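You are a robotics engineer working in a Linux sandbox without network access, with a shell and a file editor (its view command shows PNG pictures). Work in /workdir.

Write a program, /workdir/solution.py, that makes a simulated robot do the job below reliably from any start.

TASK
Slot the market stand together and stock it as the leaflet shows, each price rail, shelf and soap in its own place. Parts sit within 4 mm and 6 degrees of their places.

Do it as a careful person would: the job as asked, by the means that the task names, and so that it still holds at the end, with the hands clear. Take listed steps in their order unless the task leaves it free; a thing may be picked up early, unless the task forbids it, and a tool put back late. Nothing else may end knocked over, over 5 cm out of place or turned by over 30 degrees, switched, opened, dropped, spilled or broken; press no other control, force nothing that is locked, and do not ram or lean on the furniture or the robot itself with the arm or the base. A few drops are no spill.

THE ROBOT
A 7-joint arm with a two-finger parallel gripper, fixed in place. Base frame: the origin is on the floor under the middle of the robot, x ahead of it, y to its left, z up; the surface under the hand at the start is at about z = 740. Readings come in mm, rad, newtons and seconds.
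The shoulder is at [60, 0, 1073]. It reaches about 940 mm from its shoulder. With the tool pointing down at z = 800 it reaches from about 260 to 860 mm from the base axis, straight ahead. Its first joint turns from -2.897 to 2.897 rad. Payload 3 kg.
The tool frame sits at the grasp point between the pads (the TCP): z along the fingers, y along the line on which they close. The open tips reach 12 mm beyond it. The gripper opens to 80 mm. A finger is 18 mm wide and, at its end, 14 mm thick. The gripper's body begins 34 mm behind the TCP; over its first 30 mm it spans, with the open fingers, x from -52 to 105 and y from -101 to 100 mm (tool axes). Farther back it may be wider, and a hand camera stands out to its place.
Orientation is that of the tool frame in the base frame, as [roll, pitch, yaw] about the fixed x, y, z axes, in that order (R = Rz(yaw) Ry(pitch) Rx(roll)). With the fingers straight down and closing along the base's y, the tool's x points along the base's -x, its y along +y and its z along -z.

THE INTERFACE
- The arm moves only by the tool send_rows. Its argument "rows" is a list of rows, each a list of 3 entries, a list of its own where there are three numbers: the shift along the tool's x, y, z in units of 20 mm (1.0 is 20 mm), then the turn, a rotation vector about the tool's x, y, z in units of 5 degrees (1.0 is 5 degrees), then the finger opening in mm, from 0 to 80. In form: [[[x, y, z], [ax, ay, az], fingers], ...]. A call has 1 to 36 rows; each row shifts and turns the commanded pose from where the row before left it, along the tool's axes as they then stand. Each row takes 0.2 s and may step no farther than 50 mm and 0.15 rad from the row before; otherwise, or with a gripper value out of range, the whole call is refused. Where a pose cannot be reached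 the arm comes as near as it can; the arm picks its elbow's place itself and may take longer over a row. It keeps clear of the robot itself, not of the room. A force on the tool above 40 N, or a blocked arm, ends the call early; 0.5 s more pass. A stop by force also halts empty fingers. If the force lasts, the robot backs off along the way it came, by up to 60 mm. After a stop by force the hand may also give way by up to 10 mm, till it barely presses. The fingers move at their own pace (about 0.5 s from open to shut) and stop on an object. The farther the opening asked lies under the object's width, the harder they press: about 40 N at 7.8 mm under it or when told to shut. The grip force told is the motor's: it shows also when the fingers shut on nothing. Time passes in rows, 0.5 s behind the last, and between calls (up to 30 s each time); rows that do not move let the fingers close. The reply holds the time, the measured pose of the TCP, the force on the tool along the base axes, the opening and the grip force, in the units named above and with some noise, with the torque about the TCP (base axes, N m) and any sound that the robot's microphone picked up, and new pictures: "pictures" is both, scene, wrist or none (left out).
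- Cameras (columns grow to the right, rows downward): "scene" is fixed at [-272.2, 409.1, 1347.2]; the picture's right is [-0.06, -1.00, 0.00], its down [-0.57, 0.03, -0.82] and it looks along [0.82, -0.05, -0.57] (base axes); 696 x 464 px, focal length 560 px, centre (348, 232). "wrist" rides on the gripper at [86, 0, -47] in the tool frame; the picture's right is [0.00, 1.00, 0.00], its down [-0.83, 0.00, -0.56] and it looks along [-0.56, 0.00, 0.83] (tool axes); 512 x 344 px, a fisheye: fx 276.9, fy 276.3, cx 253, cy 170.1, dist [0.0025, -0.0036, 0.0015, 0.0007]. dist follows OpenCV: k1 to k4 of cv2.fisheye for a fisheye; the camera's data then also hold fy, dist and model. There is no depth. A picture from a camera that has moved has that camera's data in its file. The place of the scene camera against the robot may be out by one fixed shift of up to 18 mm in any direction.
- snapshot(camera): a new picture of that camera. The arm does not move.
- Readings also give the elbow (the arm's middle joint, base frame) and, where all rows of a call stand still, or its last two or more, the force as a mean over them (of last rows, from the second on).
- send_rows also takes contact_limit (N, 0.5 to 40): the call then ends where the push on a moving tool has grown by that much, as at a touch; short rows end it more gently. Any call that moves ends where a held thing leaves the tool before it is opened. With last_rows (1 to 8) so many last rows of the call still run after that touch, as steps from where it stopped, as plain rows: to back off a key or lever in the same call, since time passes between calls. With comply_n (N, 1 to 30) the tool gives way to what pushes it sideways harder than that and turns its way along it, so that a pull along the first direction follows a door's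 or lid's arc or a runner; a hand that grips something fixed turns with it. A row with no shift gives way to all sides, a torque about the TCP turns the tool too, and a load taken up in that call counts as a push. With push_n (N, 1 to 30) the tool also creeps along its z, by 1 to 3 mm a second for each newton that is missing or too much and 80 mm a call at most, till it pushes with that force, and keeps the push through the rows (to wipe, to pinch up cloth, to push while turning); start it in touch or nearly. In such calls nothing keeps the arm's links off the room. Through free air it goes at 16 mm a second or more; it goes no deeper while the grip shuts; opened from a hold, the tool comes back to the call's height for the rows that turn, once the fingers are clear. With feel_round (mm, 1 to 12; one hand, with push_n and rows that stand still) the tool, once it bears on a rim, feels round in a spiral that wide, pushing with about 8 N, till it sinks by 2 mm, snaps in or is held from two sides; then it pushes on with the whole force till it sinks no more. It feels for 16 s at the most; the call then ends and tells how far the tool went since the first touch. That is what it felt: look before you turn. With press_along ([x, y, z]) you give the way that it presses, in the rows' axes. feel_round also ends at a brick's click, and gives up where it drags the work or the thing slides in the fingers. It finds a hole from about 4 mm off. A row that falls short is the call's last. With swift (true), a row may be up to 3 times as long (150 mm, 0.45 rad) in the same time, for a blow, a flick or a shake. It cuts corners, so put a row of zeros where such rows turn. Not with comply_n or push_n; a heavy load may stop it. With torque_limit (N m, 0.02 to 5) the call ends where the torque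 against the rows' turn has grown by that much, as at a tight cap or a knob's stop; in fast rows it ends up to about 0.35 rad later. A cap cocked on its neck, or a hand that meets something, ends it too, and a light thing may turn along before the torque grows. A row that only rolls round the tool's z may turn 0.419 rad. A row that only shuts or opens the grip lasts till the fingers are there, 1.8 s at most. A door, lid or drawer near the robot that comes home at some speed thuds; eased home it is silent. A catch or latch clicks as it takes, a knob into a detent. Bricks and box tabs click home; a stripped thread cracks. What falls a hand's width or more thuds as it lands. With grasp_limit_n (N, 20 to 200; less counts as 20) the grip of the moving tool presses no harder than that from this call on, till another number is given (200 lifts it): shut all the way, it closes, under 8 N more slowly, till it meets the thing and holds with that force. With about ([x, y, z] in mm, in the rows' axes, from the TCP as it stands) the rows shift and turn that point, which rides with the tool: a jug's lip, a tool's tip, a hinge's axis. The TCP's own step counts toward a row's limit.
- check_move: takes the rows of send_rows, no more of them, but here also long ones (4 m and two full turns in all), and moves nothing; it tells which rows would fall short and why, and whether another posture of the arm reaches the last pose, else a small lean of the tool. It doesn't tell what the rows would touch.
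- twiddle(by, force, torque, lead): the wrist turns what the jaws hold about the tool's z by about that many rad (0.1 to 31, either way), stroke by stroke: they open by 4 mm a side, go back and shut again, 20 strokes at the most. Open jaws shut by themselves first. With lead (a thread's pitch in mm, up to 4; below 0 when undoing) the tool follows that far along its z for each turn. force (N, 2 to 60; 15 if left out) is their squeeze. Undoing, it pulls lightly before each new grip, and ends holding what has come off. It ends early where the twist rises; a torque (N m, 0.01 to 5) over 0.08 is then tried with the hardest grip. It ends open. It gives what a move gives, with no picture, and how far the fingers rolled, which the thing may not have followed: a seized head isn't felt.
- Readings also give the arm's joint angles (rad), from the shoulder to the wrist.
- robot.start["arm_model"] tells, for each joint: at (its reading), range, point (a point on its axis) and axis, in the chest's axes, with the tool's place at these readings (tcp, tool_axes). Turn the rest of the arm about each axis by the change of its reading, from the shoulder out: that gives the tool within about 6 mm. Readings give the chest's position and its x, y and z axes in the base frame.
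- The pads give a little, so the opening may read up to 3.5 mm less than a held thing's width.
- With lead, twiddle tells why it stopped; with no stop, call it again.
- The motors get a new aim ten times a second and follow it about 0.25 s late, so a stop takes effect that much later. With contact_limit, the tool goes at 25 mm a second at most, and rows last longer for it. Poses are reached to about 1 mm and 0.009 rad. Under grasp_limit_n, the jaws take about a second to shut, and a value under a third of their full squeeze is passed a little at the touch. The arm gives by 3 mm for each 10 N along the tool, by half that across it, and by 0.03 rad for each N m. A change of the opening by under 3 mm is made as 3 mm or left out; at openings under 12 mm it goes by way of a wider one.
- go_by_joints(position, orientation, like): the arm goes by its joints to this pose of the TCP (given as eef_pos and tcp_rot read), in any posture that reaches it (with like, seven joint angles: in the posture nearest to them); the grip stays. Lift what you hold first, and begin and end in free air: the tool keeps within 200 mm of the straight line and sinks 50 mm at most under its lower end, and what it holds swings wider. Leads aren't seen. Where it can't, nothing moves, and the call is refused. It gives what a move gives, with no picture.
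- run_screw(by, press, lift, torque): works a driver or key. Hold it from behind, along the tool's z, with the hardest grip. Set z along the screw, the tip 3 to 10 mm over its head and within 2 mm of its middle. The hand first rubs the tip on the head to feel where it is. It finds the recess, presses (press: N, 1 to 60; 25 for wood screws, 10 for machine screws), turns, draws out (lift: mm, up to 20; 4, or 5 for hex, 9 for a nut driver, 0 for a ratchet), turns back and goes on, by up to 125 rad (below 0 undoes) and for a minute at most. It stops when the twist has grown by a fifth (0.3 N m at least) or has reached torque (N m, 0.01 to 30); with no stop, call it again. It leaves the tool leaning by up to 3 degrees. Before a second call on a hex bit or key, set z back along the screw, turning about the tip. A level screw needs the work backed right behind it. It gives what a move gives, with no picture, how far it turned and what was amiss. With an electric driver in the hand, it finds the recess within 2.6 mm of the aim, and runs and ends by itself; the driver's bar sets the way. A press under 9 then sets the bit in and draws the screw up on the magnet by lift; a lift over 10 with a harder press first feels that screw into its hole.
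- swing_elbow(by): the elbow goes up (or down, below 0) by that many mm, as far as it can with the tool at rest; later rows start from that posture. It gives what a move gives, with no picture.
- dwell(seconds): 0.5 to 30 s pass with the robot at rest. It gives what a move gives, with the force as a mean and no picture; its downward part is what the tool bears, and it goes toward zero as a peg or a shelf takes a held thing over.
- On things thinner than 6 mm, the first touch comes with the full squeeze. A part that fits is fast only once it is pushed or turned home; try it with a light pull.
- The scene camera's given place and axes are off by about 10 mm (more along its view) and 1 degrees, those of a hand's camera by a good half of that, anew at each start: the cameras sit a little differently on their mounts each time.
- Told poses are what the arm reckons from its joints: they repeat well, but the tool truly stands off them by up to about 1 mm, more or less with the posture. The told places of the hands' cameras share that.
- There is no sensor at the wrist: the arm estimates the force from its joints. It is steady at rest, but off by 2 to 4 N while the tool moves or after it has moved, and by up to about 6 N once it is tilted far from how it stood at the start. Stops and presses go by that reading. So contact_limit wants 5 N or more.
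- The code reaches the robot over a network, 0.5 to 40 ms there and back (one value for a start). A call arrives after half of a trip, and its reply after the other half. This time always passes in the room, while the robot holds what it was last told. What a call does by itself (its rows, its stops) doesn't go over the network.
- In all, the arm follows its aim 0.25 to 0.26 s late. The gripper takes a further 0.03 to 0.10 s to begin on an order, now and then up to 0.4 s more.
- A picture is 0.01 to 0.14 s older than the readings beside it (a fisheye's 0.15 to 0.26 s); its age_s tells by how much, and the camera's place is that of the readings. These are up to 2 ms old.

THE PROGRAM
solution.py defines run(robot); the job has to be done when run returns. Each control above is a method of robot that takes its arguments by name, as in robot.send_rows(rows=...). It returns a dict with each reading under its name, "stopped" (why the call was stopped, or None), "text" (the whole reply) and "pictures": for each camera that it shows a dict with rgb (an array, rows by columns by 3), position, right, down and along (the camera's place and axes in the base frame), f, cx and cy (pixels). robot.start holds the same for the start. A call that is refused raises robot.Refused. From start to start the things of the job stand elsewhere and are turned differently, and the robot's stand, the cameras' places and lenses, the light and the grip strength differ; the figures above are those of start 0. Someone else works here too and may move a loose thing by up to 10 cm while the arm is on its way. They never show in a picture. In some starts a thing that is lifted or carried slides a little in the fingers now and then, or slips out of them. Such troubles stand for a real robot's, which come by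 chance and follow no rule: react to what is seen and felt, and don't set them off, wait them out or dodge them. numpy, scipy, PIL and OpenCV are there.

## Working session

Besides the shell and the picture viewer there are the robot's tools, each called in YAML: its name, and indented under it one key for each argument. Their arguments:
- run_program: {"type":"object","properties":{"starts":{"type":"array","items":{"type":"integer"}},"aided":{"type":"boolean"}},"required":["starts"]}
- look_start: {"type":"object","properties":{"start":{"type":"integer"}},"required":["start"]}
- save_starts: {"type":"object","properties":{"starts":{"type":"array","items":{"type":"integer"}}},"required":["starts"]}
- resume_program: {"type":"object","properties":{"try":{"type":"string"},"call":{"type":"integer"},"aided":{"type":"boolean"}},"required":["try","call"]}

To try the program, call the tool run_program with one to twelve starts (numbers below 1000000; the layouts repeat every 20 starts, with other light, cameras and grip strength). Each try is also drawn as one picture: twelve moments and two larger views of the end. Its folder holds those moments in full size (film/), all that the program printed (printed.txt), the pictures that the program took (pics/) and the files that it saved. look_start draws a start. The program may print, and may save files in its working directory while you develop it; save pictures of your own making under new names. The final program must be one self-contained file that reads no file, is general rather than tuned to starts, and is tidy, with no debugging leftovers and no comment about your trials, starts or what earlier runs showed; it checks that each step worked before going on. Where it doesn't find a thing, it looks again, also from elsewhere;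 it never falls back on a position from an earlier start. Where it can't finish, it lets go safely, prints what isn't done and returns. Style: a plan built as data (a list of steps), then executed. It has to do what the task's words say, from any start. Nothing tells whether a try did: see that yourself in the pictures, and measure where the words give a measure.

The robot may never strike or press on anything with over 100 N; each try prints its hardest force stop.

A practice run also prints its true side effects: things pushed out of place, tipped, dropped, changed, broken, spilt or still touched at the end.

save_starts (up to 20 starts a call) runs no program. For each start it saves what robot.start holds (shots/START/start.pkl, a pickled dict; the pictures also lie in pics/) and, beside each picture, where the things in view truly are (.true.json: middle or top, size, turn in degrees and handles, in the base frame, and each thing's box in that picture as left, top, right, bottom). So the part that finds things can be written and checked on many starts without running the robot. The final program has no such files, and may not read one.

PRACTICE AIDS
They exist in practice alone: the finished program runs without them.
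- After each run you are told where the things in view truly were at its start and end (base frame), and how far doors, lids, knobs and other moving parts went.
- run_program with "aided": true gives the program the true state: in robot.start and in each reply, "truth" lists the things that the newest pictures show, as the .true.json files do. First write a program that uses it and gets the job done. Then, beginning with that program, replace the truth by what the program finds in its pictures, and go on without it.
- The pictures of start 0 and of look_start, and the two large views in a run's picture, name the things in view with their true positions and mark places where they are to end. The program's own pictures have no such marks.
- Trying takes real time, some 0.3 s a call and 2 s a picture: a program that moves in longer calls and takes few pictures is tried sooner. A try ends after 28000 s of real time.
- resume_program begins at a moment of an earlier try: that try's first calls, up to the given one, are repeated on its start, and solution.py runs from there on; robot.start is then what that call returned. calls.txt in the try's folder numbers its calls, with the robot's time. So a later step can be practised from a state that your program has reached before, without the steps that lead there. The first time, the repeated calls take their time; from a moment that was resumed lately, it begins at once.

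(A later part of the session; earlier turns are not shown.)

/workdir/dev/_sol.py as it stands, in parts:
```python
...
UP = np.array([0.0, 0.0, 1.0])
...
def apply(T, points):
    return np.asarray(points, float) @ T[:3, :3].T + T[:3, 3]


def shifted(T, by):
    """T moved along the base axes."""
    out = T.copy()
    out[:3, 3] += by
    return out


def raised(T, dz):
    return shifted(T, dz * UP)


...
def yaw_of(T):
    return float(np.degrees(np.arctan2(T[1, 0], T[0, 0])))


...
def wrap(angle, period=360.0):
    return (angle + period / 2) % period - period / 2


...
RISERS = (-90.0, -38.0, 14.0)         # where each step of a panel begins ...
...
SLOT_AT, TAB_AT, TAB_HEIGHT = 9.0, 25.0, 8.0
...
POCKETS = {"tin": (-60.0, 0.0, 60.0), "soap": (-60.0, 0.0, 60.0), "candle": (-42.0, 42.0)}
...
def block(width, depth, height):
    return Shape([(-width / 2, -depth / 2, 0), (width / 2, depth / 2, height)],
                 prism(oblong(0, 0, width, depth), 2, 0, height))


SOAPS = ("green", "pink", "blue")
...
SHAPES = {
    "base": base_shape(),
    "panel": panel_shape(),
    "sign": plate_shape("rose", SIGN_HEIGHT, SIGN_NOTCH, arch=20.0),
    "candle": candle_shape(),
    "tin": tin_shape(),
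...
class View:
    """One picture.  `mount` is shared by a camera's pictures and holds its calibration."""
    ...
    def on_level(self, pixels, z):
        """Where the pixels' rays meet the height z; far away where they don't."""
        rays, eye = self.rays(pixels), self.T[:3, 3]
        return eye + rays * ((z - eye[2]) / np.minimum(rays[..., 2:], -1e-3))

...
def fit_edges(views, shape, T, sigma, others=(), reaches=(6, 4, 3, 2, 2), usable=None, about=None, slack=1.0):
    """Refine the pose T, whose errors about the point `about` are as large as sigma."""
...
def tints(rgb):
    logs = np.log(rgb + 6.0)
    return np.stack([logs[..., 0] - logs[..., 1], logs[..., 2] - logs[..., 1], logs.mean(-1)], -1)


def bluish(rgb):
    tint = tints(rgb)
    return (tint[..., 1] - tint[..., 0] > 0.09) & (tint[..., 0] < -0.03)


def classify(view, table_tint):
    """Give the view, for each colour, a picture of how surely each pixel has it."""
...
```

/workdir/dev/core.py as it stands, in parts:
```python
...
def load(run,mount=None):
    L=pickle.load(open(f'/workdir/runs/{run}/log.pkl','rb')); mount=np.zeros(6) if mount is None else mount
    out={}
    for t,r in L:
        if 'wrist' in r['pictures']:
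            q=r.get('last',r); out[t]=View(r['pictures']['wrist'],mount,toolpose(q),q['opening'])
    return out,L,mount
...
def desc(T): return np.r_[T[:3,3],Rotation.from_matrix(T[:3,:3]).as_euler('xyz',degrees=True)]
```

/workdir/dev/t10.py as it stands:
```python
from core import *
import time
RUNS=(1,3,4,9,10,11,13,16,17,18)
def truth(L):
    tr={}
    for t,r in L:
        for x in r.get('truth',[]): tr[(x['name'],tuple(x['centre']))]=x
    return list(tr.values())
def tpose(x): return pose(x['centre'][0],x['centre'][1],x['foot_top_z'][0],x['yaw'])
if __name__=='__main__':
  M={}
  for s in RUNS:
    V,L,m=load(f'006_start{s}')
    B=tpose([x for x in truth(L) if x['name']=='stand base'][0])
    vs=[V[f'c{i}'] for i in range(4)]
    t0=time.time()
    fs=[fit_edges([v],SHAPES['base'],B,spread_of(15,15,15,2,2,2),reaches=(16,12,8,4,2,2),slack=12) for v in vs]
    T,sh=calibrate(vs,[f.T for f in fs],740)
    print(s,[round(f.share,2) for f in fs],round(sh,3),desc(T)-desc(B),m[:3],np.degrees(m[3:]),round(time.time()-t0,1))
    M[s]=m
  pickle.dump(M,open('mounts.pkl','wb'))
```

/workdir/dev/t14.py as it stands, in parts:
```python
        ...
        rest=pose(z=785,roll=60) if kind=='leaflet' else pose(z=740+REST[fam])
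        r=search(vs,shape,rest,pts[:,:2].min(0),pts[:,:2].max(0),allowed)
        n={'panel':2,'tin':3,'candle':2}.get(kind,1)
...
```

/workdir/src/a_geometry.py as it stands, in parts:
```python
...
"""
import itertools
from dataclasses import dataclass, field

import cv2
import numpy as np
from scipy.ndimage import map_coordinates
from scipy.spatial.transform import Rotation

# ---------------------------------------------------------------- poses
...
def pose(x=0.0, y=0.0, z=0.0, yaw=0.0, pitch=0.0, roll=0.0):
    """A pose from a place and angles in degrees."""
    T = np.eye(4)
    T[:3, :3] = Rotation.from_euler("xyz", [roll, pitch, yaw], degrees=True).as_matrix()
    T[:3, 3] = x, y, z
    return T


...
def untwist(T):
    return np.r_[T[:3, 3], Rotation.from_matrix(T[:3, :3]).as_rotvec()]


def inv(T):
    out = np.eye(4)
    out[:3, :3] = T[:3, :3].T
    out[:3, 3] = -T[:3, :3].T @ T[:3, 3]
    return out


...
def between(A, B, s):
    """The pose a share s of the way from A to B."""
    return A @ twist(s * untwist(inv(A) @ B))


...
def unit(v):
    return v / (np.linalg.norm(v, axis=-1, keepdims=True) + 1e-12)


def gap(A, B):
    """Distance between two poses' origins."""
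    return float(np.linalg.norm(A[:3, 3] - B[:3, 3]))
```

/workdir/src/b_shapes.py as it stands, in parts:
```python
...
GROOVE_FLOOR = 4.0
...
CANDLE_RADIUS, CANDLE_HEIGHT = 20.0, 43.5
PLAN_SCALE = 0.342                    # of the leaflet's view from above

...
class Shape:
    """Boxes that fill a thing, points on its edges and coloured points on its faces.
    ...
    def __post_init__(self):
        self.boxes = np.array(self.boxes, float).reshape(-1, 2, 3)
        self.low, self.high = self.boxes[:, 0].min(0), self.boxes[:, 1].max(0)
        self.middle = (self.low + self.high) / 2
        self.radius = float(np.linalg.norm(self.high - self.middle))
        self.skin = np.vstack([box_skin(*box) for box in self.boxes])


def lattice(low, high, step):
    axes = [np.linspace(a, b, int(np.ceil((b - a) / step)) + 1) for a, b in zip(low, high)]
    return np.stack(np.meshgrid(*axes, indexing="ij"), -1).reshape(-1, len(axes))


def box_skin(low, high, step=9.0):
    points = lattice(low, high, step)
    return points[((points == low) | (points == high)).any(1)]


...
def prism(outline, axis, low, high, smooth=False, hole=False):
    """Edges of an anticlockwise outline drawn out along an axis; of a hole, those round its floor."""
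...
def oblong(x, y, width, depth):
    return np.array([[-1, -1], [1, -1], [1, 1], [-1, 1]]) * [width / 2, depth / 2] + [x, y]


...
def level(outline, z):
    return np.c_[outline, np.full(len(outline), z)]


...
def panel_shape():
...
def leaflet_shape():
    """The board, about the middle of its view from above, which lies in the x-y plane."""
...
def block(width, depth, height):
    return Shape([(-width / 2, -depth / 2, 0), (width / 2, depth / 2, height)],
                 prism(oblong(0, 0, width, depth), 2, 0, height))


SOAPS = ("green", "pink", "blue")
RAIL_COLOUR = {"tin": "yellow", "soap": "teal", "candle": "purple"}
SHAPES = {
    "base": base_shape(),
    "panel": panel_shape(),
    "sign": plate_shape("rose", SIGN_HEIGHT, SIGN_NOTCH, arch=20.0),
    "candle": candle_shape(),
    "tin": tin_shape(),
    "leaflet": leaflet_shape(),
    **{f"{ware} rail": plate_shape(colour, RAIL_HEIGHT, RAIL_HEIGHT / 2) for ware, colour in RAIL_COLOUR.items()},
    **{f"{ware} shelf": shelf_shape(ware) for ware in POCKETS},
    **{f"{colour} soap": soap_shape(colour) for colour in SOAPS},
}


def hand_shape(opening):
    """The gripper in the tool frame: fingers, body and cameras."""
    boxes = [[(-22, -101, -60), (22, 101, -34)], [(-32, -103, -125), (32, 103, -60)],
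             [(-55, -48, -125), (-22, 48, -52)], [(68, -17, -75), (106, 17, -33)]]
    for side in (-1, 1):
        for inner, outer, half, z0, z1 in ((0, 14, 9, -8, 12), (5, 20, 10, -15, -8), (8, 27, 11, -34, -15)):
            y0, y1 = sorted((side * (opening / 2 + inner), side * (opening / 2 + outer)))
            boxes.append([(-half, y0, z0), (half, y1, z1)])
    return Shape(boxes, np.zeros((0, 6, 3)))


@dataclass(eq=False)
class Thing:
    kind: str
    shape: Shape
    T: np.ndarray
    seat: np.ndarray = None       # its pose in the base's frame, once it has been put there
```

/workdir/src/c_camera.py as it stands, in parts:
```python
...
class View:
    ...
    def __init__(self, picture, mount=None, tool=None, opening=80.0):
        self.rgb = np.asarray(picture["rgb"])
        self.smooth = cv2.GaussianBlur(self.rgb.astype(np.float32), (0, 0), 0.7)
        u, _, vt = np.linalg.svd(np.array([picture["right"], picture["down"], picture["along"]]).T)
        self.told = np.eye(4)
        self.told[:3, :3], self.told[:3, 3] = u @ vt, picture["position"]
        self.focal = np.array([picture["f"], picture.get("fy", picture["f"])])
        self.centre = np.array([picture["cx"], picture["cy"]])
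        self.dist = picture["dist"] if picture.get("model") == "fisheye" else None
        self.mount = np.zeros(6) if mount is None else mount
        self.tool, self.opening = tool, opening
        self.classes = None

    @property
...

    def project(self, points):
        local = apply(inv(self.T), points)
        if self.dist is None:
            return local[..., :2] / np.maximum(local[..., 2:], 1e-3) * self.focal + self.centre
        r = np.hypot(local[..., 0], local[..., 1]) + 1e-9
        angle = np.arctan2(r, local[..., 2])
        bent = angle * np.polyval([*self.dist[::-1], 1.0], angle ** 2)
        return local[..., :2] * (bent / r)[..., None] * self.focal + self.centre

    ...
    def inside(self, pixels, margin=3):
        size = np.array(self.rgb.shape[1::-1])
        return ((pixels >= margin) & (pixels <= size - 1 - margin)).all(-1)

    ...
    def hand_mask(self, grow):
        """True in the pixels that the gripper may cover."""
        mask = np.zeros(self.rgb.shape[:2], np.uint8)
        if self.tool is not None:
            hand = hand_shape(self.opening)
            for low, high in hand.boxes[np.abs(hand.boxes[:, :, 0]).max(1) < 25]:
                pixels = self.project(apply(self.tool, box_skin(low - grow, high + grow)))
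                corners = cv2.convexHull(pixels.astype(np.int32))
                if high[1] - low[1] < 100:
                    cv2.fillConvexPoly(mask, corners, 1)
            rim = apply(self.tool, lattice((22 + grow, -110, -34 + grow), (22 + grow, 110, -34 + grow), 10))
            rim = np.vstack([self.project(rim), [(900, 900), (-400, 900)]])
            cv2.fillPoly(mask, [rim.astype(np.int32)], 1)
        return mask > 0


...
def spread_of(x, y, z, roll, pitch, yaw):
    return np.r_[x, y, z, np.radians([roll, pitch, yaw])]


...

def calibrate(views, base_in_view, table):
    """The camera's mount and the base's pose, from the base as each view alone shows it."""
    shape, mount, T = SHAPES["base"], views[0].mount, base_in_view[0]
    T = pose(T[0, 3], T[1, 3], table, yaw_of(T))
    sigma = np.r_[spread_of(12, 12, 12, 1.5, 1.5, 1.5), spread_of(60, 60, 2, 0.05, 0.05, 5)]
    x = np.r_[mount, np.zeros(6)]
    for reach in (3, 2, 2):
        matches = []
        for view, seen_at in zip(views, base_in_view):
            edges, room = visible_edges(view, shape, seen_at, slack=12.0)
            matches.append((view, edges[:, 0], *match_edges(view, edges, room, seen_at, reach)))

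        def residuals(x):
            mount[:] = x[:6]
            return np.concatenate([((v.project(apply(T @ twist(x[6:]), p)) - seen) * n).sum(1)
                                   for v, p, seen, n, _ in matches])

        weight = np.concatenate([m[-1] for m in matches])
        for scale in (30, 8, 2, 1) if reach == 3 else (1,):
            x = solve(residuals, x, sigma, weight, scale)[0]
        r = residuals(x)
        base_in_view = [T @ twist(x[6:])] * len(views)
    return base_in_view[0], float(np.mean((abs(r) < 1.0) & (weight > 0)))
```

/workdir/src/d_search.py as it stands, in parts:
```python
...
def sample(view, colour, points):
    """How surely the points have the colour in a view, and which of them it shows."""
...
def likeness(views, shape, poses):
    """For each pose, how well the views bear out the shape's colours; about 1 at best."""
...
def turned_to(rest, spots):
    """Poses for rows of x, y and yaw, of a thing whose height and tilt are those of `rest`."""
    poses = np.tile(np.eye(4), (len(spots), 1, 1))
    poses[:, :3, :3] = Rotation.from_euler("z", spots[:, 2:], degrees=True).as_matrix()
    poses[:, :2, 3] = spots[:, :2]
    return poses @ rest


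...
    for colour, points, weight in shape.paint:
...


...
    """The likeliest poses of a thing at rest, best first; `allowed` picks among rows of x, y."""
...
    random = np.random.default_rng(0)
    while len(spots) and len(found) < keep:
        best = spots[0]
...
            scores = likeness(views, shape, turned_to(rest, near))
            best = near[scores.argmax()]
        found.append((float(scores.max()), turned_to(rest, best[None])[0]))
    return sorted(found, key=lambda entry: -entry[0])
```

```bash
cd /workdir && python - <<'E'
p='src/d_search.py'; s=open(p).read()
a=s.index('def search(')
s=s[:a]+'''def score_map(views, shape, rest, low, high, cell=4.0):
    """The best rough score of a thing at rest at each spot of a box, and the x, y and yaw that give it."""
    pad = int(max(np.linalg.norm(points, axis=1).max() for _, points, _ in shape.paint) / cell) + 2
    xs, ys = (np.arange(a - pad * cell, b + (pad + 1) * cell, cell) for a, b in zip(low, high))
    grid = np.stack(np.meshgrid(xs, ys, indexing="ij"), -1)
    width, depth = len(xs) - 2 * pad, len(ys) - 2 * pad
    layers, probes = {}, []
    for colour, points, weight in shape.paint:
        points = apply(rest, points[::1 + len(points) // 70])
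        for x, y, z in points:
            key = colour, round(z / 5) * 5
            if key not in layers:
                flat = level(grid.reshape(-1, 2), z)
                hits, shown = np.sum([sample(view, colour, flat) for view in views], 0)
                layers[key] = (hits / (shown + 0.15)).astype(np.float32).reshape(grid.shape[:2])
            probes.append((layers[key], np.float32(weight / len(points)), complex(x, y) / cell))
    best, best_yaw = np.full((width, depth), -9.0), np.zeros((width, depth))
    for yaw in [0.0] if shape.round else np.arange(-180, 180, 450 / min(shape.radius, 120)):
        total, turn = np.zeros((width, depth), np.float32), np.exp(1j * np.radians(yaw))
        for layer, weight, point in probes:
            i, j = pad + round((turn * point).real), pad + round((turn * point).imag)
            total += weight * layer[i:i + width, j:j + depth]
        best_yaw[total > best] = yaw
        best = np.maximum(best, total)
    spots = np.dstack([grid[pad:-pad, pad:-pad], best_yaw])
    return best.ravel(), spots.reshape(-1, 3)


def search(views, shape, rest, low, high, allowed, keep=6):
    """The likeliest poses of a thing at rest, best first; `allowed` picks among rows of x, y."""
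    scores, spots = score_map(views, shape, rest, low, high)
    chosen = allowed(spots[:, :2]) & (scores > 0.1)
    spots, found = spots[chosen][np.argsort(-scores[chosen])], []
    random = np.random.default_rng(0)
    while len(spots) and len(found) < keep:
        best = spots[0]
        spots = spots[np.linalg.norm((spots - best)[:, :2], axis=1) > 25]
        for spread in (4, 3, 2, 1):
            steps = random.normal(size=(60, 3)) * [spread, spread, spread * 50 / shape.radius * (not shape.round)]
            near = best + np.vstack([np.zeros(3), steps * random.integers(0, 2, steps.shape)])
            scores = likeness(views, shape, turned_to(rest, near))
            best = near[scores.argmax()]
        found.append((float(scores.max()), turned_to(rest, best[None])[0]))
    return sorted(found, key=lambda entry: -entry[0])


'''
open(p,'w').write(s)
p='dev/t14.py'; s=open(p).read()
s=s.replace("allowed,3000 if fam in('panel','leaflet','shelf','base') else 1000)","pts[:,:2].min(0),pts[:,:2].max(0),allowed)")
open(p,'w').write(s)
E
cd dev && python t14.py
```

```text
1: base[1.71 |1.35] panel[0.75 0.74 |0.61] sign[0.85 |0.75] candle[1.07 0.30 ] tin[0.84 0.75 0.71 |0.47] leaflet[1.54 |1.16] tin rail[0.94 |0.72] soap rail[0.90!(8,-1) |0.77] candle rail[0.92 |0.77] tin shelf[0.98 |0.94] soap shelf[1.04 |0.89] candle shelf[0.96 |0.70] green soap[1.00 |0.18] pink soap[1.01 ] blue soap[1.04 ]  7.0
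3: base[1.70 |1.38] panel[0.75 0.59!(116,149) |0.54] sign[0.89 |0.76] candle[1.06 0.88 ] tin[1.06 0.98 0.96 |0.47] leaflet[1.54 |1.34] tin rail[0.89 |0.80] soap rail[0.91 |0.80] candle rail[0.91!(4,-0) |0.82] tin shelf[1.02 |0.95] soap shelf[1.05 |0.92] candle shelf[0.93 |0.69] green soap[1.06 ] pink soap[0.89 |0.43] blue soap[1.01 ]  6.1
4: base[1.77!(5,0) |1.37] panel[0.75 0.52!(4,177) |0.52] sign[0.91 |0.82] candle[1.11 1.08 ] tin[0.95!(5,0) 0.94 0.79 |0.41] leaflet[1.34 |1.31] tin rail[0.92 |0.74] soap rail[0.94 |0.74] candle rail[0.94 |0.69] tin shelf[1.03 |0.95] soap shelf[1.06 |0.93] candle shelf[1.00 |0.72] green soap[0.13!(409,15) |0.13] pink soap[1.02 ] blue soap[1.03 |0.41]  7.3
9: base[1.71 |1.35] panel[0.81 0.73 |0.53] sign[0.83 |0.76] candle[1.07 1.04 ] tin[1.07 1.01 0.90 |0.48] leaflet[1.44 |1.36] tin rail[0.94 |0.73] soap rail[0.92 |0.79] candle rail[0.93 |0.75] tin shelf[0.97 |0.96] soap shelf[1.06 |0.87] candle shelf[0.89 |0.67] green soap[0.87!(14,-66) |0.22] pink soap[0.96 |0.15] blue soap[1.00 ]  6.9
10: base[1.70 |1.39] panel[0.76!(4,-3) 0.67 |0.62] sign[0.88 |0.69] candle[1.04 1.00 ] tin[0.91 0.90 0.89 |0.53] leaflet[1.36 |1.32] tin rail[0.93 |0.73] soap rail[0.92 |0.74] candle rail[0.94 |0.80] tin shelf[1.05!(4,-0) |0.92] soap shelf[1.01!(5,-0) |0.96] candle shelf[0.96!(4,1) |0.69] green soap[1.07 ] pink soap[0.88 |0.46] blue soap[0.85 ]  4.5
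11: base[1.71 |1.36] panel[0.76 0.70 |0.59] sign[0.92 |0.74] candle[1.07 1.04 ] tin[0.92 0.69 0.59 |0.51] leaflet[1.46 |1.44] tin rail[0.93 |0.79] soap rail[0.94 |0.69] candle rail[0.94 |0.79] tin shelf[1.06 |0.92] soap shelf[1.00 |0.95] candle shelf[1.05 |0.72] green soap[1.03 ] pink soap[1.04 ] blue soap[0.94 ]  6.7
13: base[1.73 |1.37] panel[0.69 0.65!(151,154) |0.56] sign[0.89 |0.78] candle[1.05 1.01 ] tin[0.98 0.86 0.81 |0.50] leaflet[1.54 |1.50] tin rail[0.90!(8,1) |0.76] soap rail[0.91 |0.78] candle rail[0.91 |0.76] tin shelf[1.08 |0.97] soap shelf[1.06 |0.96] candle shelf[1.02!(4,1) |0.72] green soap[1.03 ] pink soap[0.97 ] blue soap[1.00 ]  6.7
16: base[1.66!(5,-0) |1.35] panel[0.67!(111,-23) 0.61!(135,-31) |0.61] sign[0.92 |0.82] candle[1.03 1.00 ] tin[1.05 0.92 0.90 |0.51] leaflet[1.81 |1.81] tin rail[0.92 |0.78] soap rail[0.94 |0.76] candle rail[0.92 |0.70] tin shelf[1.08 |0.95] soap shelf[1.02 |0.95] candle shelf[1.04 |0.71] green soap[1.03 ] pink soap[1.03 ] blue soap[0.94 ]  6.8
17: base[1.70 |1.34] panel[0.78 0.62 |0.54] sign[0.90 |0.77] candle[1.05 1.02 ] tin[0.69 0.68 0.57!(4,0) |0.45] leaflet[1.54 |1.37] tin rail[0.89 |0.72] soap rail[0.94 |0.82] candle rail[0.93 |0.78] tin shelf[1.06 |0.92] soap shelf[0.99 |0.95] candle shelf[1.06 |0.71] green soap[1.01 |0.27] pink soap[0.98!(1,-5) |0.16] blue soap[1.00 ]  7.1
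18: base[1.65 |1.39] panel[0.72 0.60 |0.54] sign[0.88 |0.71] candle[1.06 1.05 ] tin[1.06 1.02 0.98 |0.43] leaflet[1.43 |1.39] tin rail[0.90 |0.67] soap rail[0.91 |0.70] candle rail[0.89 |0.72] tin shelf[1.09 |0.91] soap shelf[1.02 |0.98] candle shelf[1.07 |0.75] green soap[1.07 |0.21] pink soap[1.02 ] blue soap[0.91!(1,5) ]  4.5
```

```bash
cd /workdir
cd dev && cat > t15.py <<'E'
from t10 import *
import json
D=[];R=[];S=[]
for s in range(20):
    st=pickle.load(open(f'/workdir/shots/{s}/start.pkl','rb'))
    tr={}
    for f in glob.glob(f'/workdir/shots/{s}/pics/*.true.json'):
        j=json.load(open(f)); j=j if isinstance(j,list) else j.get('things',j)
        for t in j: tr[(t['name'],tuple(t['centre']))]=t
    tr=list(tr.values())
    P=[tpose(t) for t in tr if 'panel' in t['name']]; d=(inv(P[0])@P[1])[:2,3]
    sg=[tpose(t) for t in tr if 'sign' in t['name']][0]
    rl=sorted([(inv(sg)@tpose(t))[1,3].round() for t in tr if 'rail' in t['name']])
    ts=[tpose(t) for t in tr if t['name']=='tin shelf'][0]
    sh=[(inv(ts)@tpose(t))[1,3].round() for t in tr if t['name'] in('soap shelf','candle shelf')]
    b=np.degrees(np.arctan2(sg[1,3],sg[0,3]-60))
    print(s,d,rl,round(wrap(yaw_of(sg)-b+90)),sh,st['chest position'],st['arm_model']['point'][0],st['eef_pos'],np.round(st['tcp_rot'],2))
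E
python t15.py
```

```text
0 [52.84  0.44] [np.float64(-99.0), np.float64(-66.0), np.float64(-33.0)] 30 [np.float64(80.0), np.float64(-80.0)] [-0.0, -0.0, 1072.9] [60.0, 0.0, 0.0] [355.9, 431.9, 1019.6] [-3.14  0.    3.14]
1 [51.85 -0.47] [np.float64(-99.0), np.float64(-66.0), np.float64(-33.0)] 35 [np.float64(80.0), np.float64(-80.0)] [0.0, 0.1, 1073.0] [60.0, 0.0, 0.0] [260.0, 457.6, 1026.2] [-3.14  0.    3.14]
2 [51.85 -0.43] [np.float64(-99.0), np.float64(-67.0), np.float64(-33.0)] 24 [np.float64(80.0), np.float64(-80.0)] [0.1, 0.1, 1072.9] [60.0, 0.0, 0.0] [431.2, 97.7, 1087.9] [-3.14  0.   -3.14]
3 [52.01  0.03] [np.float64(-99.0), np.float64(-67.0), np.float64(-33.0)] 30 [np.float64(80.0), np.float64(-80.0)] [0.1, -0.2, 1073.1] [60.0, 0.0, 0.0] [224.1, 315.6, 1058.8] [3.14 0.   3.14]
4 [52.42 -0.83] [np.float64(-98.0), np.float64(-65.0), np.float64(-33.0)] 28 [np.float64(79.0), np.float64(-81.0)] [0.1, 0.1, 1073.0] [60.0, 0.0, 0.0] [43.1, 541.6, 992.8] [3.14 0.   3.14]
5 [51.66 -0.32] [np.float64(-99.0), np.float64(-66.0), np.float64(-33.0)] 26 [np.float64(80.0), np.float64(-80.0)] [-0.0, -0.1, 1072.9] [60.0, 0.0, 0.0] [556.8, -13.7, 1067.3] [ 3.14  0.   -3.14]
6 [51.88  0.98] [np.float64(-100.0), np.float64(-66.0), np.float64(-33.0)] 43 [np.float64(80.0), np.float64(-80.0)] [0.0, 0.1, 1073.2] [60.0, 0.0, 0.0] [166.2, 518.8, 1066.4] [-3.14  0.   -3.14]
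7 [52.01 -0.03] [np.float64(-99.0), np.float64(-66.0), np.float64(-33.0)] 24 [np.float64(80.0), np.float64(-80.0)] [-0.2, -0.1, 1073.1] [60.0, 0.0, 0.0] [85.7, 512.1, 1029.0] [3.14 0.   3.14]
8 [52.34 -0.5 ] [np.float64(-99.0), np.float64(-66.0), np.float64(-33.0)] 25 [np.float64(80.0), np.float64(-80.0)] [0.0, 0.1, 1073.0] [60.0, 0.0, 0.0] [441.6, 126.6, 1032.6] [-3.14  0.   -3.14]
9 [51.47 -0.85] [np.float64(-99.0), np.float64(-66.0), np.float64(-33.0)] 31 [np.float64(80.0), np.float64(-80.0)] [0.0, 0.0, 1073.2] [60.0, 0.0, 0.0] [447.5, 157.1, 1034.1] [-3.14  0.   -3.14]
10 [52.2  -0.76] [np.float64(-99.0), np.float64(-66.0), np.float64(-33.0)] 23 [np.float64(80.0), np.float64(-80.0)] [0.1, 0.0, 1073.0] [60.0, 0.0, 0.0] [429.5, 42.8, 1050.0] [ 3.14 -0.   -3.14]
11 [52.35 -0.44] [np.float64(-99.0), np.float64(-66.0), np.float64(-33.0)] 12 [np.float64(80.0), np.float64(-80.0)] [-0.1, -0.2, 1073.1] [60.0, 0.0, 0.0] [355.2, 330.5, 1035.1] [ 3.14  0.   -3.14]
12 [53.07  0.27] [np.float64(-99.0), np.float64(-66.0), np.float64(-33.0)] 41 [np.float64(80.0), np.float64(-80.0)] [-0.1, 0.1, 1073.1] [60.0, 0.0, 0.0] [392.9, 398.4, 1041.2] [-3.14  0.    3.14]
13 [51.89  0.83] [np.float64(-100.0), np.float64(-66.0), np.float64(-33.0)] 27 [np.float64(79.0), np.float64(-80.0)] [0.1, -0.0, 1072.9] [60.0, 0.0, 0.0] [501.6, 220.9, 1079.7] [ 3.14 -0.    3.14]
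14 [52.2   0.39] [np.float64(-99.0), np.float64(-66.0), np.float64(-32.0)] 23 [np.float64(80.0), np.float64(-80.0)] [-0.1, 0.0, 1073.0] [60.0, 0.0, 0.0] [491.4, 8.3, 981.1] [-3.14  0.    3.14]
15 [51.86  1.03] [np.float64(-99.0), np.float64(-66.0), np.float64(-33.0)] 32 [np.float64(80.0), np.float64(-81.0)] [0.1, -0.1, 1073.0] [60.0, 0.0, 0.0] [472.4, 107.2, 1029.6] [-3.14 -0.   -3.14]
16 [52.49 -0.58] [np.float64(-99.0), np.float64(-66.0), np.float64(-33.0)] 33 [np.float64(79.0), np.float64(-81.0)] [-0.1, -0.0, 1073.0] [60.0, 0.0, 0.0] [459.9, 95.0, 1029.4] [-3.14  0.   -3.14]
17 [51.08  0.68] [np.float64(-99.0), np.float64(-66.0), np.float64(-33.0)] 23 [np.float64(79.0), np.float64(-80.0)] [-0.1, -0.0, 1072.9] [60.0, 0.0, 0.0] [388.6, 226.5, 1011.0] [-3.14  0.    3.14]
18 [51.88  0.4 ] [np.float64(-99.0), np.float64(-66.0), np.float64(-33.0)] 39 [np.float64(80.0), np.float64(-80.0)] [0.2, -0.0, 1072.9] [60.0, 0.0, 0.0] [462.0, 76.6, 1083.6] [-3.14 -0.    3.14]
19 [52.01  0.03] [np.float64(-99.0), np.float64(-66.0), np.float64(-33.0)] 21 [np.float64(80.0), np.float64(-79.0)] [0.0, 0.1, 1073.1] [60.0, 0.0, 0.0] [473.1, 107.7, 1015.1] [3.14 0.   3.14]
```

```bash
cd /workdir && python - <<'E'
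p='src/a_geometry.py'; s=open(p).read()
s=s.replace('''from dataclasses import dataclass, field
''','''from dataclasses import dataclass, field
from functools import cached_property
''')
s=s.replace('''from scipy.ndimage import map_coordinates
''','''from scipy.ndimage import map_coordinates
from scipy.spatial import ConvexHull
''')
s=s.replace('''    return float(np.linalg.norm(A[:3, 3] - B[:3, 3]))
''','''    return float(np.linalg.norm(A[:3, 3] - B[:3, 3]))


def turn_between(A, B):
    return float(np.degrees(np.linalg.norm(untwist(inv(A) @ B)[3:])))
''')
open(p,'w').write(s)

p='src/b_shapes.py'; s=open(p).read()
s=s.replace('''        self.skin = np.vstack([box_skin(*box) for box in self.boxes])
''','''
    @cached_property
    def skin(self):
        points = np.vstack([box_skin(*box, max(5.0, self.radius / 30)) for box in self.boxes])
        if self.round:
            points[:, :2] = unit(points[:, :2]) * abs(points[:, :2]).max(1, keepdims=True)
        return points

    def distance(self, points):
        """How near the nearest of the points comes; below zero if it is inside."""
        near = points[(abs(points - self.middle) < self.high - self.middle + FAR).all(1)]
        if self.round:
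            near = np.c_[np.linalg.norm(near[:, :2], axis=1), 0 * near[:, 0], near[:, 2]]
        out = np.maximum(self.boxes[:, 0] - near[:, None], near[:, None] - self.boxes[:, 1])
        lengths = np.linalg.norm(np.maximum(out, 0), axis=-1) + np.minimum(out.max(-1), 0)
        return float(lengths.min(initial=FAR))
''')
s=s.replace('''PLAN_SCALE = 0.342 ''','''PANEL_PITCH = 52.0                    # in their rack
FAR = 30.0                            # clearances count up to this
PLAN_SCALE = 0.342 ''')
s=s.replace('''                 prism(oblong(0, 0, width, depth), 2, 0, height))

''','''                 prism(oblong(0, 0, width, depth), 2, 0, height))


def joined(pieces):
    """One shape from pairs of a shape and its pose, all square to each other."""
    boxes, edges, paint = [], [], []
    for shape, T in pieces:
        boxes.append(np.sort(apply(T, shape.boxes), axis=1))
        edges.append(shape.edges @ T[:3, :3].T + np.outer(np.eye(6)[0], T[:3, 3]))
        paint += [(colour, apply(T, points), weight / len(pieces)) for colour, points, weight in shape.paint]
    return Shape(np.vstack(boxes), np.vstack(edges), paint)


def panel_pair_shape():
    """Both panels, as they stand in their rack."""
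    shape = joined([(panel_shape(), pose(x, 0, GROOVE_FLOOR)) for x in (-PANEL_PITCH / 2, PANEL_PITCH / 2)])
    rack = [lattice((x, -94, 20), (x, 94, 20), 16) for x in (-38, 38)] + [lattice((-16, -94, 20), (16, -60, 20), 12)]
    shape.paint.append(("grey", np.vstack(rack), 0.6))
    return shape

''')
s=s.replace('''    "leaflet": leaflet_shape(),
''','''    "leaflet": leaflet_shape(),
    "panel pair": panel_pair_shape(),
''')
a=s.index('def hand_shape')
s=s[:a]+'''@cache
def hand_shape(opening):
    """The gripper in the tool frame: body, cameras, wrist and fingers."""
    boxes = [[(-22, -101, -60), (22, 101, -34)], [(-32, -103, -125), (32, 103, -60)],
             [(-55, -48, -125), (-22, 48, -52)], [(68, -17, -75), (106, 17, -33)],
             [(32, -10, -125), (90, 10, -75)], [(-65, -65, -300), (65, 65, -125)]]
    for side in (-1, 1):
        for inner, outer, half, z0, z1 in ((0, 14, 9, -8, 12), (5, 20, 10, -15, -8), (8, 27, 11, -34, -15)):
            y0, y1 = sorted((side * (opening / 2 + inner), side * (opening / 2 + outer)))
            boxes.append([(-half, y0, z0), (half, y1, z1)])
    return Shape(boxes, np.zeros((0, 6, 3)))


@dataclass(eq=False)
class Thing:
    kind: str
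    shape: Shape
    T: np.ndarray
    seat: np.ndarray = None       # its pose in the base's frame, once it has been put there

    @property
    def family(self):
        return self.kind.split()[-1]

    @property
    def middle(self):
        return apply(self.T, self.shape.middle)


def clearance(shape, T, things):
    """The room between a shape at T and the things."""
    middle, back = apply(T, shape.middle), inv(T)
    points = [apply(back @ thing.T, thing.shape.skin) for thing in things
              if np.linalg.norm(thing.middle - middle) < thing.shape.radius + shape.radius + FAR]
    return shape.distance(np.vstack(points)) if points else FAR


'''
open(p,'w').write(s)
p='src/a_geometry.py'; s=open(p).read()
s=s.replace("import cached_property","import cache, cached_property"); open(p,'w').write(s)
p='src/c_camera.py'; s=open(p).read()
s=s.replace("hand = hand_shape(self.opening)","hand = hand_shape(round(self.opening))")
s=s.replace("        self.classes = None\n","        self.classes = self.free = None\n")
s=s.replace('''    def project(self, points):''','''    def from_tool(self):
        """The same picture with the tool's frame for the base frame."""
        view = copy.copy(self)
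        view.told, view.tool = inv(self.tool) @ self.told, np.eye(4)
        return view

    def project(self, points):''')
s=s.replace("def calibrate(views, base_in_view, table):","def calibrate(views, base_in_view, table, table_spread):")
s=s.replace("spread_of(60, 60, 2, 0.05, 0.05, 5)","spread_of(60, 60, table_spread, 0.05, 0.05, 5)")
open(p,'w').write(s)
p='src/a_geometry.py'; s=open(p).read()
s=s.replace("import itertools\n","import copy\nimport itertools\n"); open(p,'w').write(s)
E
cat > src/e_arm.py <<'E'
# ---------------------------------------------------------------- the arm

SHOULDER = np.array([60.0, 0.0, 1073.0])
DOWN = pose(pitch=180)
CAMERA_AT, CAMERA_DIP = np.array([86.0, 0.0, -47.0]), 55.8
FINGER_TIP = 12.0


def hand_pose(point, heading, lean=0.0):
    """The tool at a point, its camera facing along `heading`, its body leaning to the camera's side."""
    return pose(*point, yaw=heading, pitch=-lean) @ DOWN


def bearing_of(point):
    return float(np.degrees(np.arctan2(point[1] - SHOULDER[1], point[0] - SHOULDER[0])))


def reach_margin(T):
    """How far a tool pose lies within the arm's reach and its wrist's turn, in mm or degrees."""
    x, y, z = apply(inv(T), SHOULDER) + [0, 0, 207]
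    stretch = np.hypot(np.hypot(x, y) - 88, z)
    spin = wrap(np.degrees(np.arctan2(y, x)) - 45)
    return float(min(715 - stretch, stretch - 235, 158 - abs(spin)))


def to_polar(T):
    """Radius, bearing and height, the heading against the bearing, pitch and roll."""
    roll, pitch, yaw = Rotation.from_matrix((T @ DOWN)[:3, :3]).as_euler("xyz", degrees=True)
    bearing = bearing_of(T[:3, 3])
    radius = np.linalg.norm((T[:3, 3] - SHOULDER)[:2])
    return np.array([radius, bearing, T[2, 3], wrap(yaw - bearing - 45) + 45, pitch, roll])


def from_polar(radius, bearing, z, spin, pitch, roll):
    return pose(*SHOULDER[:2], 0, bearing) @ pose(radius, 0, z, spin, pitch, roll) @ DOWN


def within_reach(polar):
    """The same polar pose, drawn in or pushed out until the arm reaches it."""
    polar = polar.copy()
    while reach_margin(from_polar(*polar)) < 3 and abs(polar[0] - 550) > 10:
        polar[0] += 8 * np.sign(550 - polar[0])
    return polar


def sweep(a, b, step):
    """Tool poses from one polar pose to another, round the robot."""
    change = abs(b - a)
    length = np.linalg.norm([change[0], np.radians(change[1]) * max(a[0], b[0]), change[2]])
    turn = np.linalg.norm([abs(b[1] + b[3] - a[1] - a[3]), change[4], change[5]])
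    count = int(max(length / step, turn / (step / 5))) + 1
    return [from_polar(*within_reach(polar)) for polar in np.linspace(a, b, count + 1)[1:-1]] + [from_polar(*b)]


class Arm:
    def __init__(self, robot):
        self.robot, self.reading, self.opening = robot, robot.start, 80.0

    @property
    def tool(self):
        return pose(*self.reading["eef_pos"], *np.degrees(self.reading["tcp_rot"])[::-1])

    def follow(self, poses, pause=0, **limits):
        """Pass through the poses, one row each; False if something stopped the arm."""
        poses = [self.tool, *poses]
        steps = [untwist(inv(a) @ b) for a, b in zip(poses, poses[1:])] + [np.zeros(6)] * pause
        rows = [[(s[:3] / 20).tolist(), (np.degrees(s[3:]) / 5).tolist(), float(self.opening)] for s in steps]
        for first in range(0, len(rows), 36):
            self.reading = self.robot.send_rows(rows=rows[first:first + 36], pictures="none", **limits)
            if self.reading["stopped"]:
                return False
        return True

    def line(self, goal, step=25.0, pause=1, **limits):
        start = self.tool
        count = int(max(gap(start, goal) / step, turn_between(start, goal) / 6)) + 1
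        return self.follow([between(start, goal, (i + 1) / count) for i in range(count)], pause, **limits)

    def settle(self, goal):
        """Go to a pose nearby and take up what the joints leave over."""
        for _ in range(4):
            if gap(self.tool, goal) < 0.25 and turn_between(self.tool, goal) < 0.1 or not self.line(goal):
                break

    def feel(self, goal, step=2.0, force=8.0):
        """Go slowly until something is touched; True if nothing was."""
        return self.line(goal, step, 0, contact_limit=force)

    def grip(self, opening, force=200.0):
        """Move the fingers; gives the opening that they reach."""
        self.opening = opening
        self.follow([], 1, grasp_limit_n=force)
        self.follow([], 3)
        return self.reading["opening"]


E
```

```text
(no output)
```

```bash
cd /workdir && cat > src/f_bench.py <<'E'
# ---------------------------------------------------------------- the table and what stands on it

TABLE = 740.0
REST_HEIGHT = {"panel": GROOVE_FLOOR, "rail": GROOVE_FLOOR, "sign": GROOVE_FLOOR, "shelf": 14.0, "leaflet": 45.0}
LEAST_SCORE = {"base": 1.4, "shelf": 0.7, "rail": 0.55, "sign": 0.55}
KIT = ["panel pair", "sign", *(f"{ware} rail" for ware in POCKETS), "candle shelf", "soap shelf", "tin shelf",
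       *(f"{colour} soap" for colour in SOAPS), *["candle"] * 2, *["tin"] * 3]
RESTING = spread_of(8, 8, 0.5, 0.3, 0.3, 6)


class Trouble(Exception):
    """Something didn't go as planned."""


class Bench:
    """What is known of the table, and the looks and moves that rest on that."""

    def __init__(self, robot):
        self.robot, self.arm = robot, Arm(robot)
        self.mount, self.table = np.zeros(6), TABLE
        self.tint = self.outline = self.base = None
        self.things = []
        self.held = self.hold = None      # the thing in the hand and its pose in the tool frame

    def besides(self, *these):
        return [thing for thing in self.things if thing not in these and thing is not self.held]

    def on_table(self, spots, margin=-25.0):
        return (spots @ self.outline.equations[:, :2].T + self.outline.equations[:, 2]).max(-1) < -margin

    def room(self, shape, T, *but):
        """The room between a shape at T and the table or anything on it."""
        middles, halves = shape.boxes.mean(1), np.diff(shape.boxes, axis=1)[:, 0] / 2
        lowest = (apply(T, middles)[:, 2] - halves @ abs(T[2, :3])).min()
        return min(lowest - self.table, clearance(shape, T, self.besides(*but)))

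    def hand_room(self, tool):
        room = self.room(hand_shape(round(self.arm.reading["opening"])), tool)
        return min(room, self.room(self.held.shape, tool @ self.hold)) if self.held else room

    def travel(self, goal):
        """Go to a tool pose by the lowest way that keeps clear of everything."""
        a, b = to_polar(self.arm.tool), to_polar(goal)
        first, last = (min(18.0, self.hand_room(T)) - 1 for T in (self.arm.tool, goal))
        ways = [([a, b], [min(first, last) if gap(self.arm.tool, goal) < 90 else 20.0])]
        for rise, inward in itertools.product((0, 30, 60, 100, 150, 220), (0, 70)):
            tops = [within_reach(np.r_[end[0] - inward, end[1], max(a[2], b[2]) + rise, end[3:]]) for end in (a, b)]
            ways.append(([a, *tops, b], [first, 20.0, last]))
        best = -np.inf
        for corners, needs in ways:
            legs = [sweep(p, q, 30.0) for p, q in zip(corners, corners[1:])]
            spare = min(self.hand_room(T) - need for leg, need in zip(legs, needs) for T in leg)
            if spare > best:
                best, path = spare, [T for leg in legs for T in leg + leg[-1:]]
            if spare >= 0:
                break
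        if not self.arm.follow(path):
            raise Trouble(f"stopped on the way: {self.arm.reading['stopped']}")

    def picture(self):
        self.arm.follow([], 2)
        shot = self.robot.snapshot(camera="wrist")["pictures"]["wrist"]
        view = View(shot, self.mount, self.arm.tool, self.arm.reading["opening"])
        if self.tint is not None:
            classify(view, self.tint)
        return view

    def look_at(self, point, turn=0.0, dip=65.0, distance=280.0):
        """Take a picture of a point, from the robot's side or `turn` degrees round from it."""
        for flatter, farther, share in sorted(itertools.product((0, 10, -10, 20), (0, 50, 110), (1, 0.5, 0)),
                                              key=lambda c: abs(c[0]) * 4 + c[1] - 150 * c[2]):
            heading = bearing_of(point) + turn * share
            T = hand_pose((0, 0, 0), heading, CAMERA_DIP - dip + flatter)
            eye = apply(pose(*point, heading, dip - flatter), (-distance - farther, 0, 0))
            T = shifted(T, eye - apply(T, CAMERA_AT))
            if reach_margin(T) > 0 and self.hand_room(T) > 20:
                self.travel(T)
                break
        return self.picture()

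    def look_down(self, radius, bearing):
        """A picture from high above the table."""
        self.travel(from_polar(*within_reach(np.array([radius, bearing, TABLE + 350, 0, 14, 0]))))
        return self.picture()

    def rest(self, kind):
        family = kind.split()[-1]
        return pose(z=self.table + REST_HEIGHT.get(family, 0.0), roll=60.0 if family == "leaflet" else 0.0)

    def candidates(self, kind, views, near=None, margin=-25.0):
        corners = self.outline.points[self.outline.vertices]
        low, high = (corners.min(0) + margin, corners.max(0) - margin) if near is None else (near - 135, near + 135)
        found = search(views, SHAPES[kind], self.rest(kind), low, high, lambda spots: self.on_table(spots, margin))
        return [(score, T) for score, T in found if score > LEAST_SCORE.get(kind.split()[-1], 0.4)]

    def spot(self, kind, views, lost=None):
        """The pose of a thing that is none of the known ones, or that of a lost thing; else None."""
        shape, others, best = SHAPES[kind], self.besides(lost), (0.0, None)
        solid = [t for t in others if t.family != "rack" or kind.split()[-1] not in REST_HEIGHT]
        for score, T in self.candidates(kind, views, lost and lost.T[:2, 3]):
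            fit = fit_edges(views, shape, T, RESTING, others)
            if fit.good and clearance(shape, fit.T, solid) > -2.5 and score + fit.share > best[0]:
                best = score + fit.share, fit.T
        return best[1]

    def survey(self):
        """Look the table over, calibrate the hand camera and find everything."""
        scene = View(self.robot.start["pictures"]["scene"])
        spots = scene.on_level(np.argwhere(bluish(scene.smooth))[:, ::-1], TABLE) - SHOULDER
        spots = spots[np.linalg.norm(spots[:, :2], axis=1) < 850]
        bearing = np.mean(np.percentile(np.degrees(np.arctan2(spots[:, 1], spots[:, 0])), (1, 99))) if len(spots) else 0
        self.arm.line(raised(self.arm.tool, TABLE + 350 - self.arm.tool[2, 3]))
        views = []
        for turns in ((30, 0, -30), (-60, 60), (90, -90)):
            views += [self.look_down(540, bearing + turn) for turn in turns]
            self.learn_table(views)
            found = self.candidates("base", views)
            if found:
                break
        else:
            raise Trouble("the base is nowhere to be seen")
        views = self.calibrate_on(found[0][1], views)
        self.learn_table(views)
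        self.find_kit(views)
        return views

    def learn_table(self, views):
        pixels = np.vstack([view.smooth.reshape(-1, 3) for view in views])
        if not bluish(pixels).any():
            raise Trouble("the table is nowhere to be seen")
        self.tint, spots = np.median(tints(pixels[bluish(pixels)]), 0), []
        for view in views:
            classify(view, self.tint)
            bare = cv2.erode((view.classes["table"] > 0.8).astype(np.uint8), np.ones((5, 5)))
            spots.append(view.on_level(np.argwhere(bare)[::5, ::-1], self.table)[:, :2])
        spots = np.vstack(spots)
        self.outline = ConvexHull(spots[np.linalg.norm(spots - SHOULDER[:2], axis=1) < 1150])

    def calibrate_on(self, T, views):
        """Calibrate the camera on the base, whose height is felt with the fingertips."""
        shape, top = SHAPES["base"], apply(T, (0, 0, 20))
        views = views + [self.look_at(top, *how, 300) for how in ((-75, 66), (0, 50), (85, 66), (0, 72))]
        self.arm.grip(0)
        self.travel(hand_pose(top + 45 * UP, bearing_of(top)))
        if self.arm.feel(raised(self.arm.tool, -70), 1.5, 6.0):
            raise Trouble("the base isn't where it was seen")
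        self.table = self.arm.tool[2, 3] - FINGER_TIP - 20
        self.arm.line(raised(self.arm.tool, 40))
        self.arm.grip(80)
        for slack, reaches in ((1.0, (16, 12, 8, 4, 2, 2)), (0.4, (8, 4, 3, 2, 2)), (0.1, (4, 3, 2, 2))):
            fits = [fit_edges([view], shape, T, slack * spread_of(15, 15, 15, 2, 2, 3), (), reaches, slack=12.0)
                    for view in views]
            clear = [(view, fit.T) for view, fit in zip(views, fits) if fit.share > 0.8 and fit.count > 100]
            if len(clear) < 2:
                raise Trouble("the base doesn't show clearly")
            T = calibrate(*zip(*clear), self.table, 0.2)[0]
        self.base = Thing("base", shape, T, np.eye(4))
        self.things.append(self.base)
        return views

    def find_kit(self, views):
        """Find the parts; look from elsewhere while some are missing."""
        missing, bearing = list(KIT), bearing_of(self.base.middle)
        for radius, turn in [(None, 0), *itertools.product((400, 720), (35, 5, -25))]:
            views = views if radius is None else [self.look_down(radius, bearing + turn)]
            for kind in list(missing):
                T = self.spot(kind, views)
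                if T is not None:
                    missing.remove(kind)
                    self.add(kind, T)
            if not missing:
                break

    def add(self, kind, T):
        """Note a thing and the rack that it rests in."""
        flat = pose(T[0, 3], T[1, 3], self.table, yaw_of(T))
        if kind == "panel pair":
            self.things += [Thing("panel", SHAPES["panel"], T @ pose(x, 0, GROOVE_FLOOR))
                            for x in (-PANEL_PITCH / 2, PANEL_PITCH / 2)]
            self.things.append(Thing("rack", block(90, 200, 20), flat))
            return
        self.things.append(Thing(kind, SHAPES[kind], T))
        if self.things[-1].family in ("rail", "sign"):
            self.things.append(Thing("rack", block(240, 30, 12), flat))
        if self.things[-1].family == "shelf":
            self.things.append(Thing("rack", block(124, 80, 13), flat))

    def read_leaflet(self, views):
        """The wares from the lowest tier up, and the soaps from left to right."""
        shape, bearing = SHAPES["leaflet"], bearing_of(self.base.middle)
        leaflet = Thing("leaflet", shape, None)
        for turn in (0, 15, -15, 30, -30):
            readings = []
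            for _, T in self.candidates("leaflet", views, margin=-80.0):
                fit = fit_edges(views, shape, T, spread_of(8, 4, 6, 1, 3, 3))
                readings.append((*read_plan(views, fit.T), fit.T))
            quality, wares, soaps, T = max(readings, key=lambda reading: reading[0], default=(0,) * 4)
            if quality > 0.2:
                leaflet.T = T
                self.things = [*self.besides(leaflet), leaflet]
            if quality > 0.6:
                return wares, soaps
            ahead = apply(pose(*SHOULDER[:2], self.table + 45, bearing + turn), (880, 0, 0))
            views = [self.look_at(T[:3, 3] if quality > 0.2 else ahead, turn, 48, 280 if quality > 0.2 else 400)]
        raise Trouble("the leaflet can't be read")


def read_plan(views, T):
    """The order of the tiers and of the soaps that best fits the leaflet's view from above."""
    @cache
    def shown(colour, x, tier):
        dot = apply(T, level(oblong(x, RISERS[tier] + TAB_AT, 12, 3) * PLAN_SCALE, 0))
        hits, count = np.sum([np.sum(sample(view, colour, dot), -1) for view in views], 0)
        return hits / max(count, 1)

    def quality(wares, soaps):
        dots = {"tin": ["yellow"] * 3, "candle": ["lilac"] * 2, "soap": soaps}
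        return min(np.mean([shown(colour, x, tier) for colour, x in zip(dots[ware], POCKETS[ware])])
                   for tier, ware in enumerate(wares))

    return max((quality(wares, soaps), wares, soaps)
               for wares in itertools.permutations(POCKETS) for soaps in itertools.permutations(SOAPS))


E
cd dev && cat > t16.py <<'E'
from t10 import *
from _sol import Bench
M=pickle.load(open('mounts.pkl','rb'))
NAME={'stand base':'base','stepped side panel':'panel','arched sign':'sign','balm tin':'tin','price rail':'rail','guest soap':'soap'}
class R: start={}
for s in (RUNS if len(sys.argv)<2 else map(int,sys.argv[1:])):
    V,L,m=load(f'006_start{s}',M[s]); tr=truth(L)
    vs=[V[k] for k in ('o0','o1','o2','c0','c1','c2','c3')]
    b=Bench(R); t0=time.time(); b.learn_table(vs)
    T=b.spot('base',vs); b.base=Thing('base',SHAPES['base'],T); b.things.append(b.base); b.table=T[2,3]
    miss=[]
    for k in KIT:
        T=b.spot(k,vs)
        if T is None: miss.append(k)
        else: b.add(k,T)
    line=''
    for th in b.things:
        c=[(gap(th.T,tpose(x)),wrap(yaw_of(th.T)-x['yaw'],360 if th.family=='panel' else 180)*(not th.shape.round)) for x in tr if NAME.get(x['name'],x['name']) in (th.family,th.kind)]
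        if c and (min(c)[0]>2.7 or abs(min(c)[1])>2): line+=f'{th.kind}({min(c)[0]:.1f},{min(c)[1]:.1f}) '
    rd=[]
    for _,T in b.candidates('leaflet',vs,margin=-80.):
        f=fit_edges(vs,SHAPES['leaflet'],T,spread_of(8,4,6,1,3,3)); rd.append((*read_plan(vs,f.T),round(f.share,2),desc(f.T)))
    rd.sort(key=lambda r:-r[0])
    print(s,'missing',miss,line,rd[0],[round(r[0],2) for r in rd[1:]],round(time.time()-t0,1))
E
python t16.py
```

```text
1 missing []  (np.float32(0.8941315), ('tin', 'soap', 'candle'), ('green', 'pink', 'blue'), 1.0, array([683.18, 613.56, 784.65,  60.04,  -0.24, -45.58])) [np.float32(0.0), np.float32(0.0), np.float32(0.0), np.float32(0.0), np.float32(0.0)] 18.5
3 missing [] tin(3.1,-0.0) tin(2.8,-0.0) tin(3.2,-0.0)  (np.float32(0.0008696081), ('candle', 'soap', 'tin'), ('blue', 'pink', 'green'), 0.35, array([410.22, 293.35, 785.15,  59.97,   1.11, 117.24])) [np.float32(0.0), np.float32(0.0), np.float32(0.0), np.float32(0.0), np.float32(0.0)] 17.4
4 missing [] base(2.9,-0.0) panel(2.8,-0.2) panel(3.0,-0.2) sign(3.6,0.5) soap shelf(3.2,-0.1) blue soap(3.8,-0.3) tin(3.3,0.0) tin(3.0,0.0) tin(4.0,0.0)  (np.float32(0.86892986), ('tin', 'soap', 'candle'), ('green', 'pink', 'blue'), 0.98, array([708.57, 605.57, 788.43,  59.93,  -0.36, -30.12])) [np.float32(0.0), np.float32(0.0), np.float32(0.0), np.float32(0.0), np.float32(0.0)] 19.5
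9 missing [] pink soap(1.7,2.4) blue soap(1.3,-2.2)  (np.float32(0.0026418602), ('soap', 'candle', 'tin'), ('green', 'pink', 'blue'), 0.27, array([445.86, 221.44, 785.98,  60.15,   0.31, -60.87])) [np.float32(0.0), np.float32(0.0), np.float32(0.0), np.float32(0.0), np.float32(0.0)] 18.5
10 missing [] tin(3.0,-0.0)  (np.float32(0.000106359534), ('soap', 'candle', 'tin'), ('pink', 'green', 'blue'), 0.15, array([556.94, -45.2 , 786.44,  59.98,  -0.38, -41.88])) [np.float32(0.0), np.float32(0.0), np.float32(0.0), np.float32(0.0), np.float32(0.0)] 15.0
11 missing [] blue soap(1.6,-2.6)  (np.float32(1.3451801e-05), ('soap', 'candle', 'tin'), ('pink', 'green', 'blue'), 0.43, array([429.38, 309.72, 787.99,  59.78,   0.17, -40.09])) [np.float32(0.0), np.float32(0.0), np.float32(0.0), np.float32(0.0), np.float32(0.0)] 19.0
13 missing [] tin shelf(2.8,0.3) blue soap(2.7,0.6) tin(4.0,0.0)  (np.float32(1.41044375e-05), ('soap', 'candle', 'tin'), ('green', 'pink', 'blue'), 0.25, array([523.56, 276.94, 783.48,  60.28,   0.87, -41.07])) [np.float32(0.0), np.float32(0.0), np.float32(0.0), np.float32(0.0), np.float32(0.0)] 19.2
16 missing [] blue soap(1.0,-2.8)  (np.float32(0.00018139523), ('soap', 'candle', 'tin'), ('pink', 'green', 'blue'), 0.11, array([551.57, 144.46, 783.41,  60.17,   0.29,  86.82])) [np.float32(0.0), np.float32(0.0), np.float32(0.0), np.float32(0.0), np.float32(0.0)] 19.5
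17 missing []  (np.float32(0.9125405), ('tin', 'soap', 'candle'), ('green', 'pink', 'blue'), 1.0, array([633.8 , 716.93, 787.08,  59.97,  -0.66, -33.06])) [np.float32(0.0), np.float32(0.0), np.float32(0.0), np.float32(0.0), np.float32(0.0)] 19.7
18 missing [] blue soap(1.2,2.6)  (np.float32(0.00044690003), ('tin', 'soap', 'candle'), ('green', 'pink', 'blue'), 0.14, array([ 541.79, -178.98,  784.72,   60.03,    0.17,  -56.43])) [np.float32(0.0), np.float32(0.0), np.float32(0.0), np.float32(0.0), np.float32(0.0)] 15.7
```

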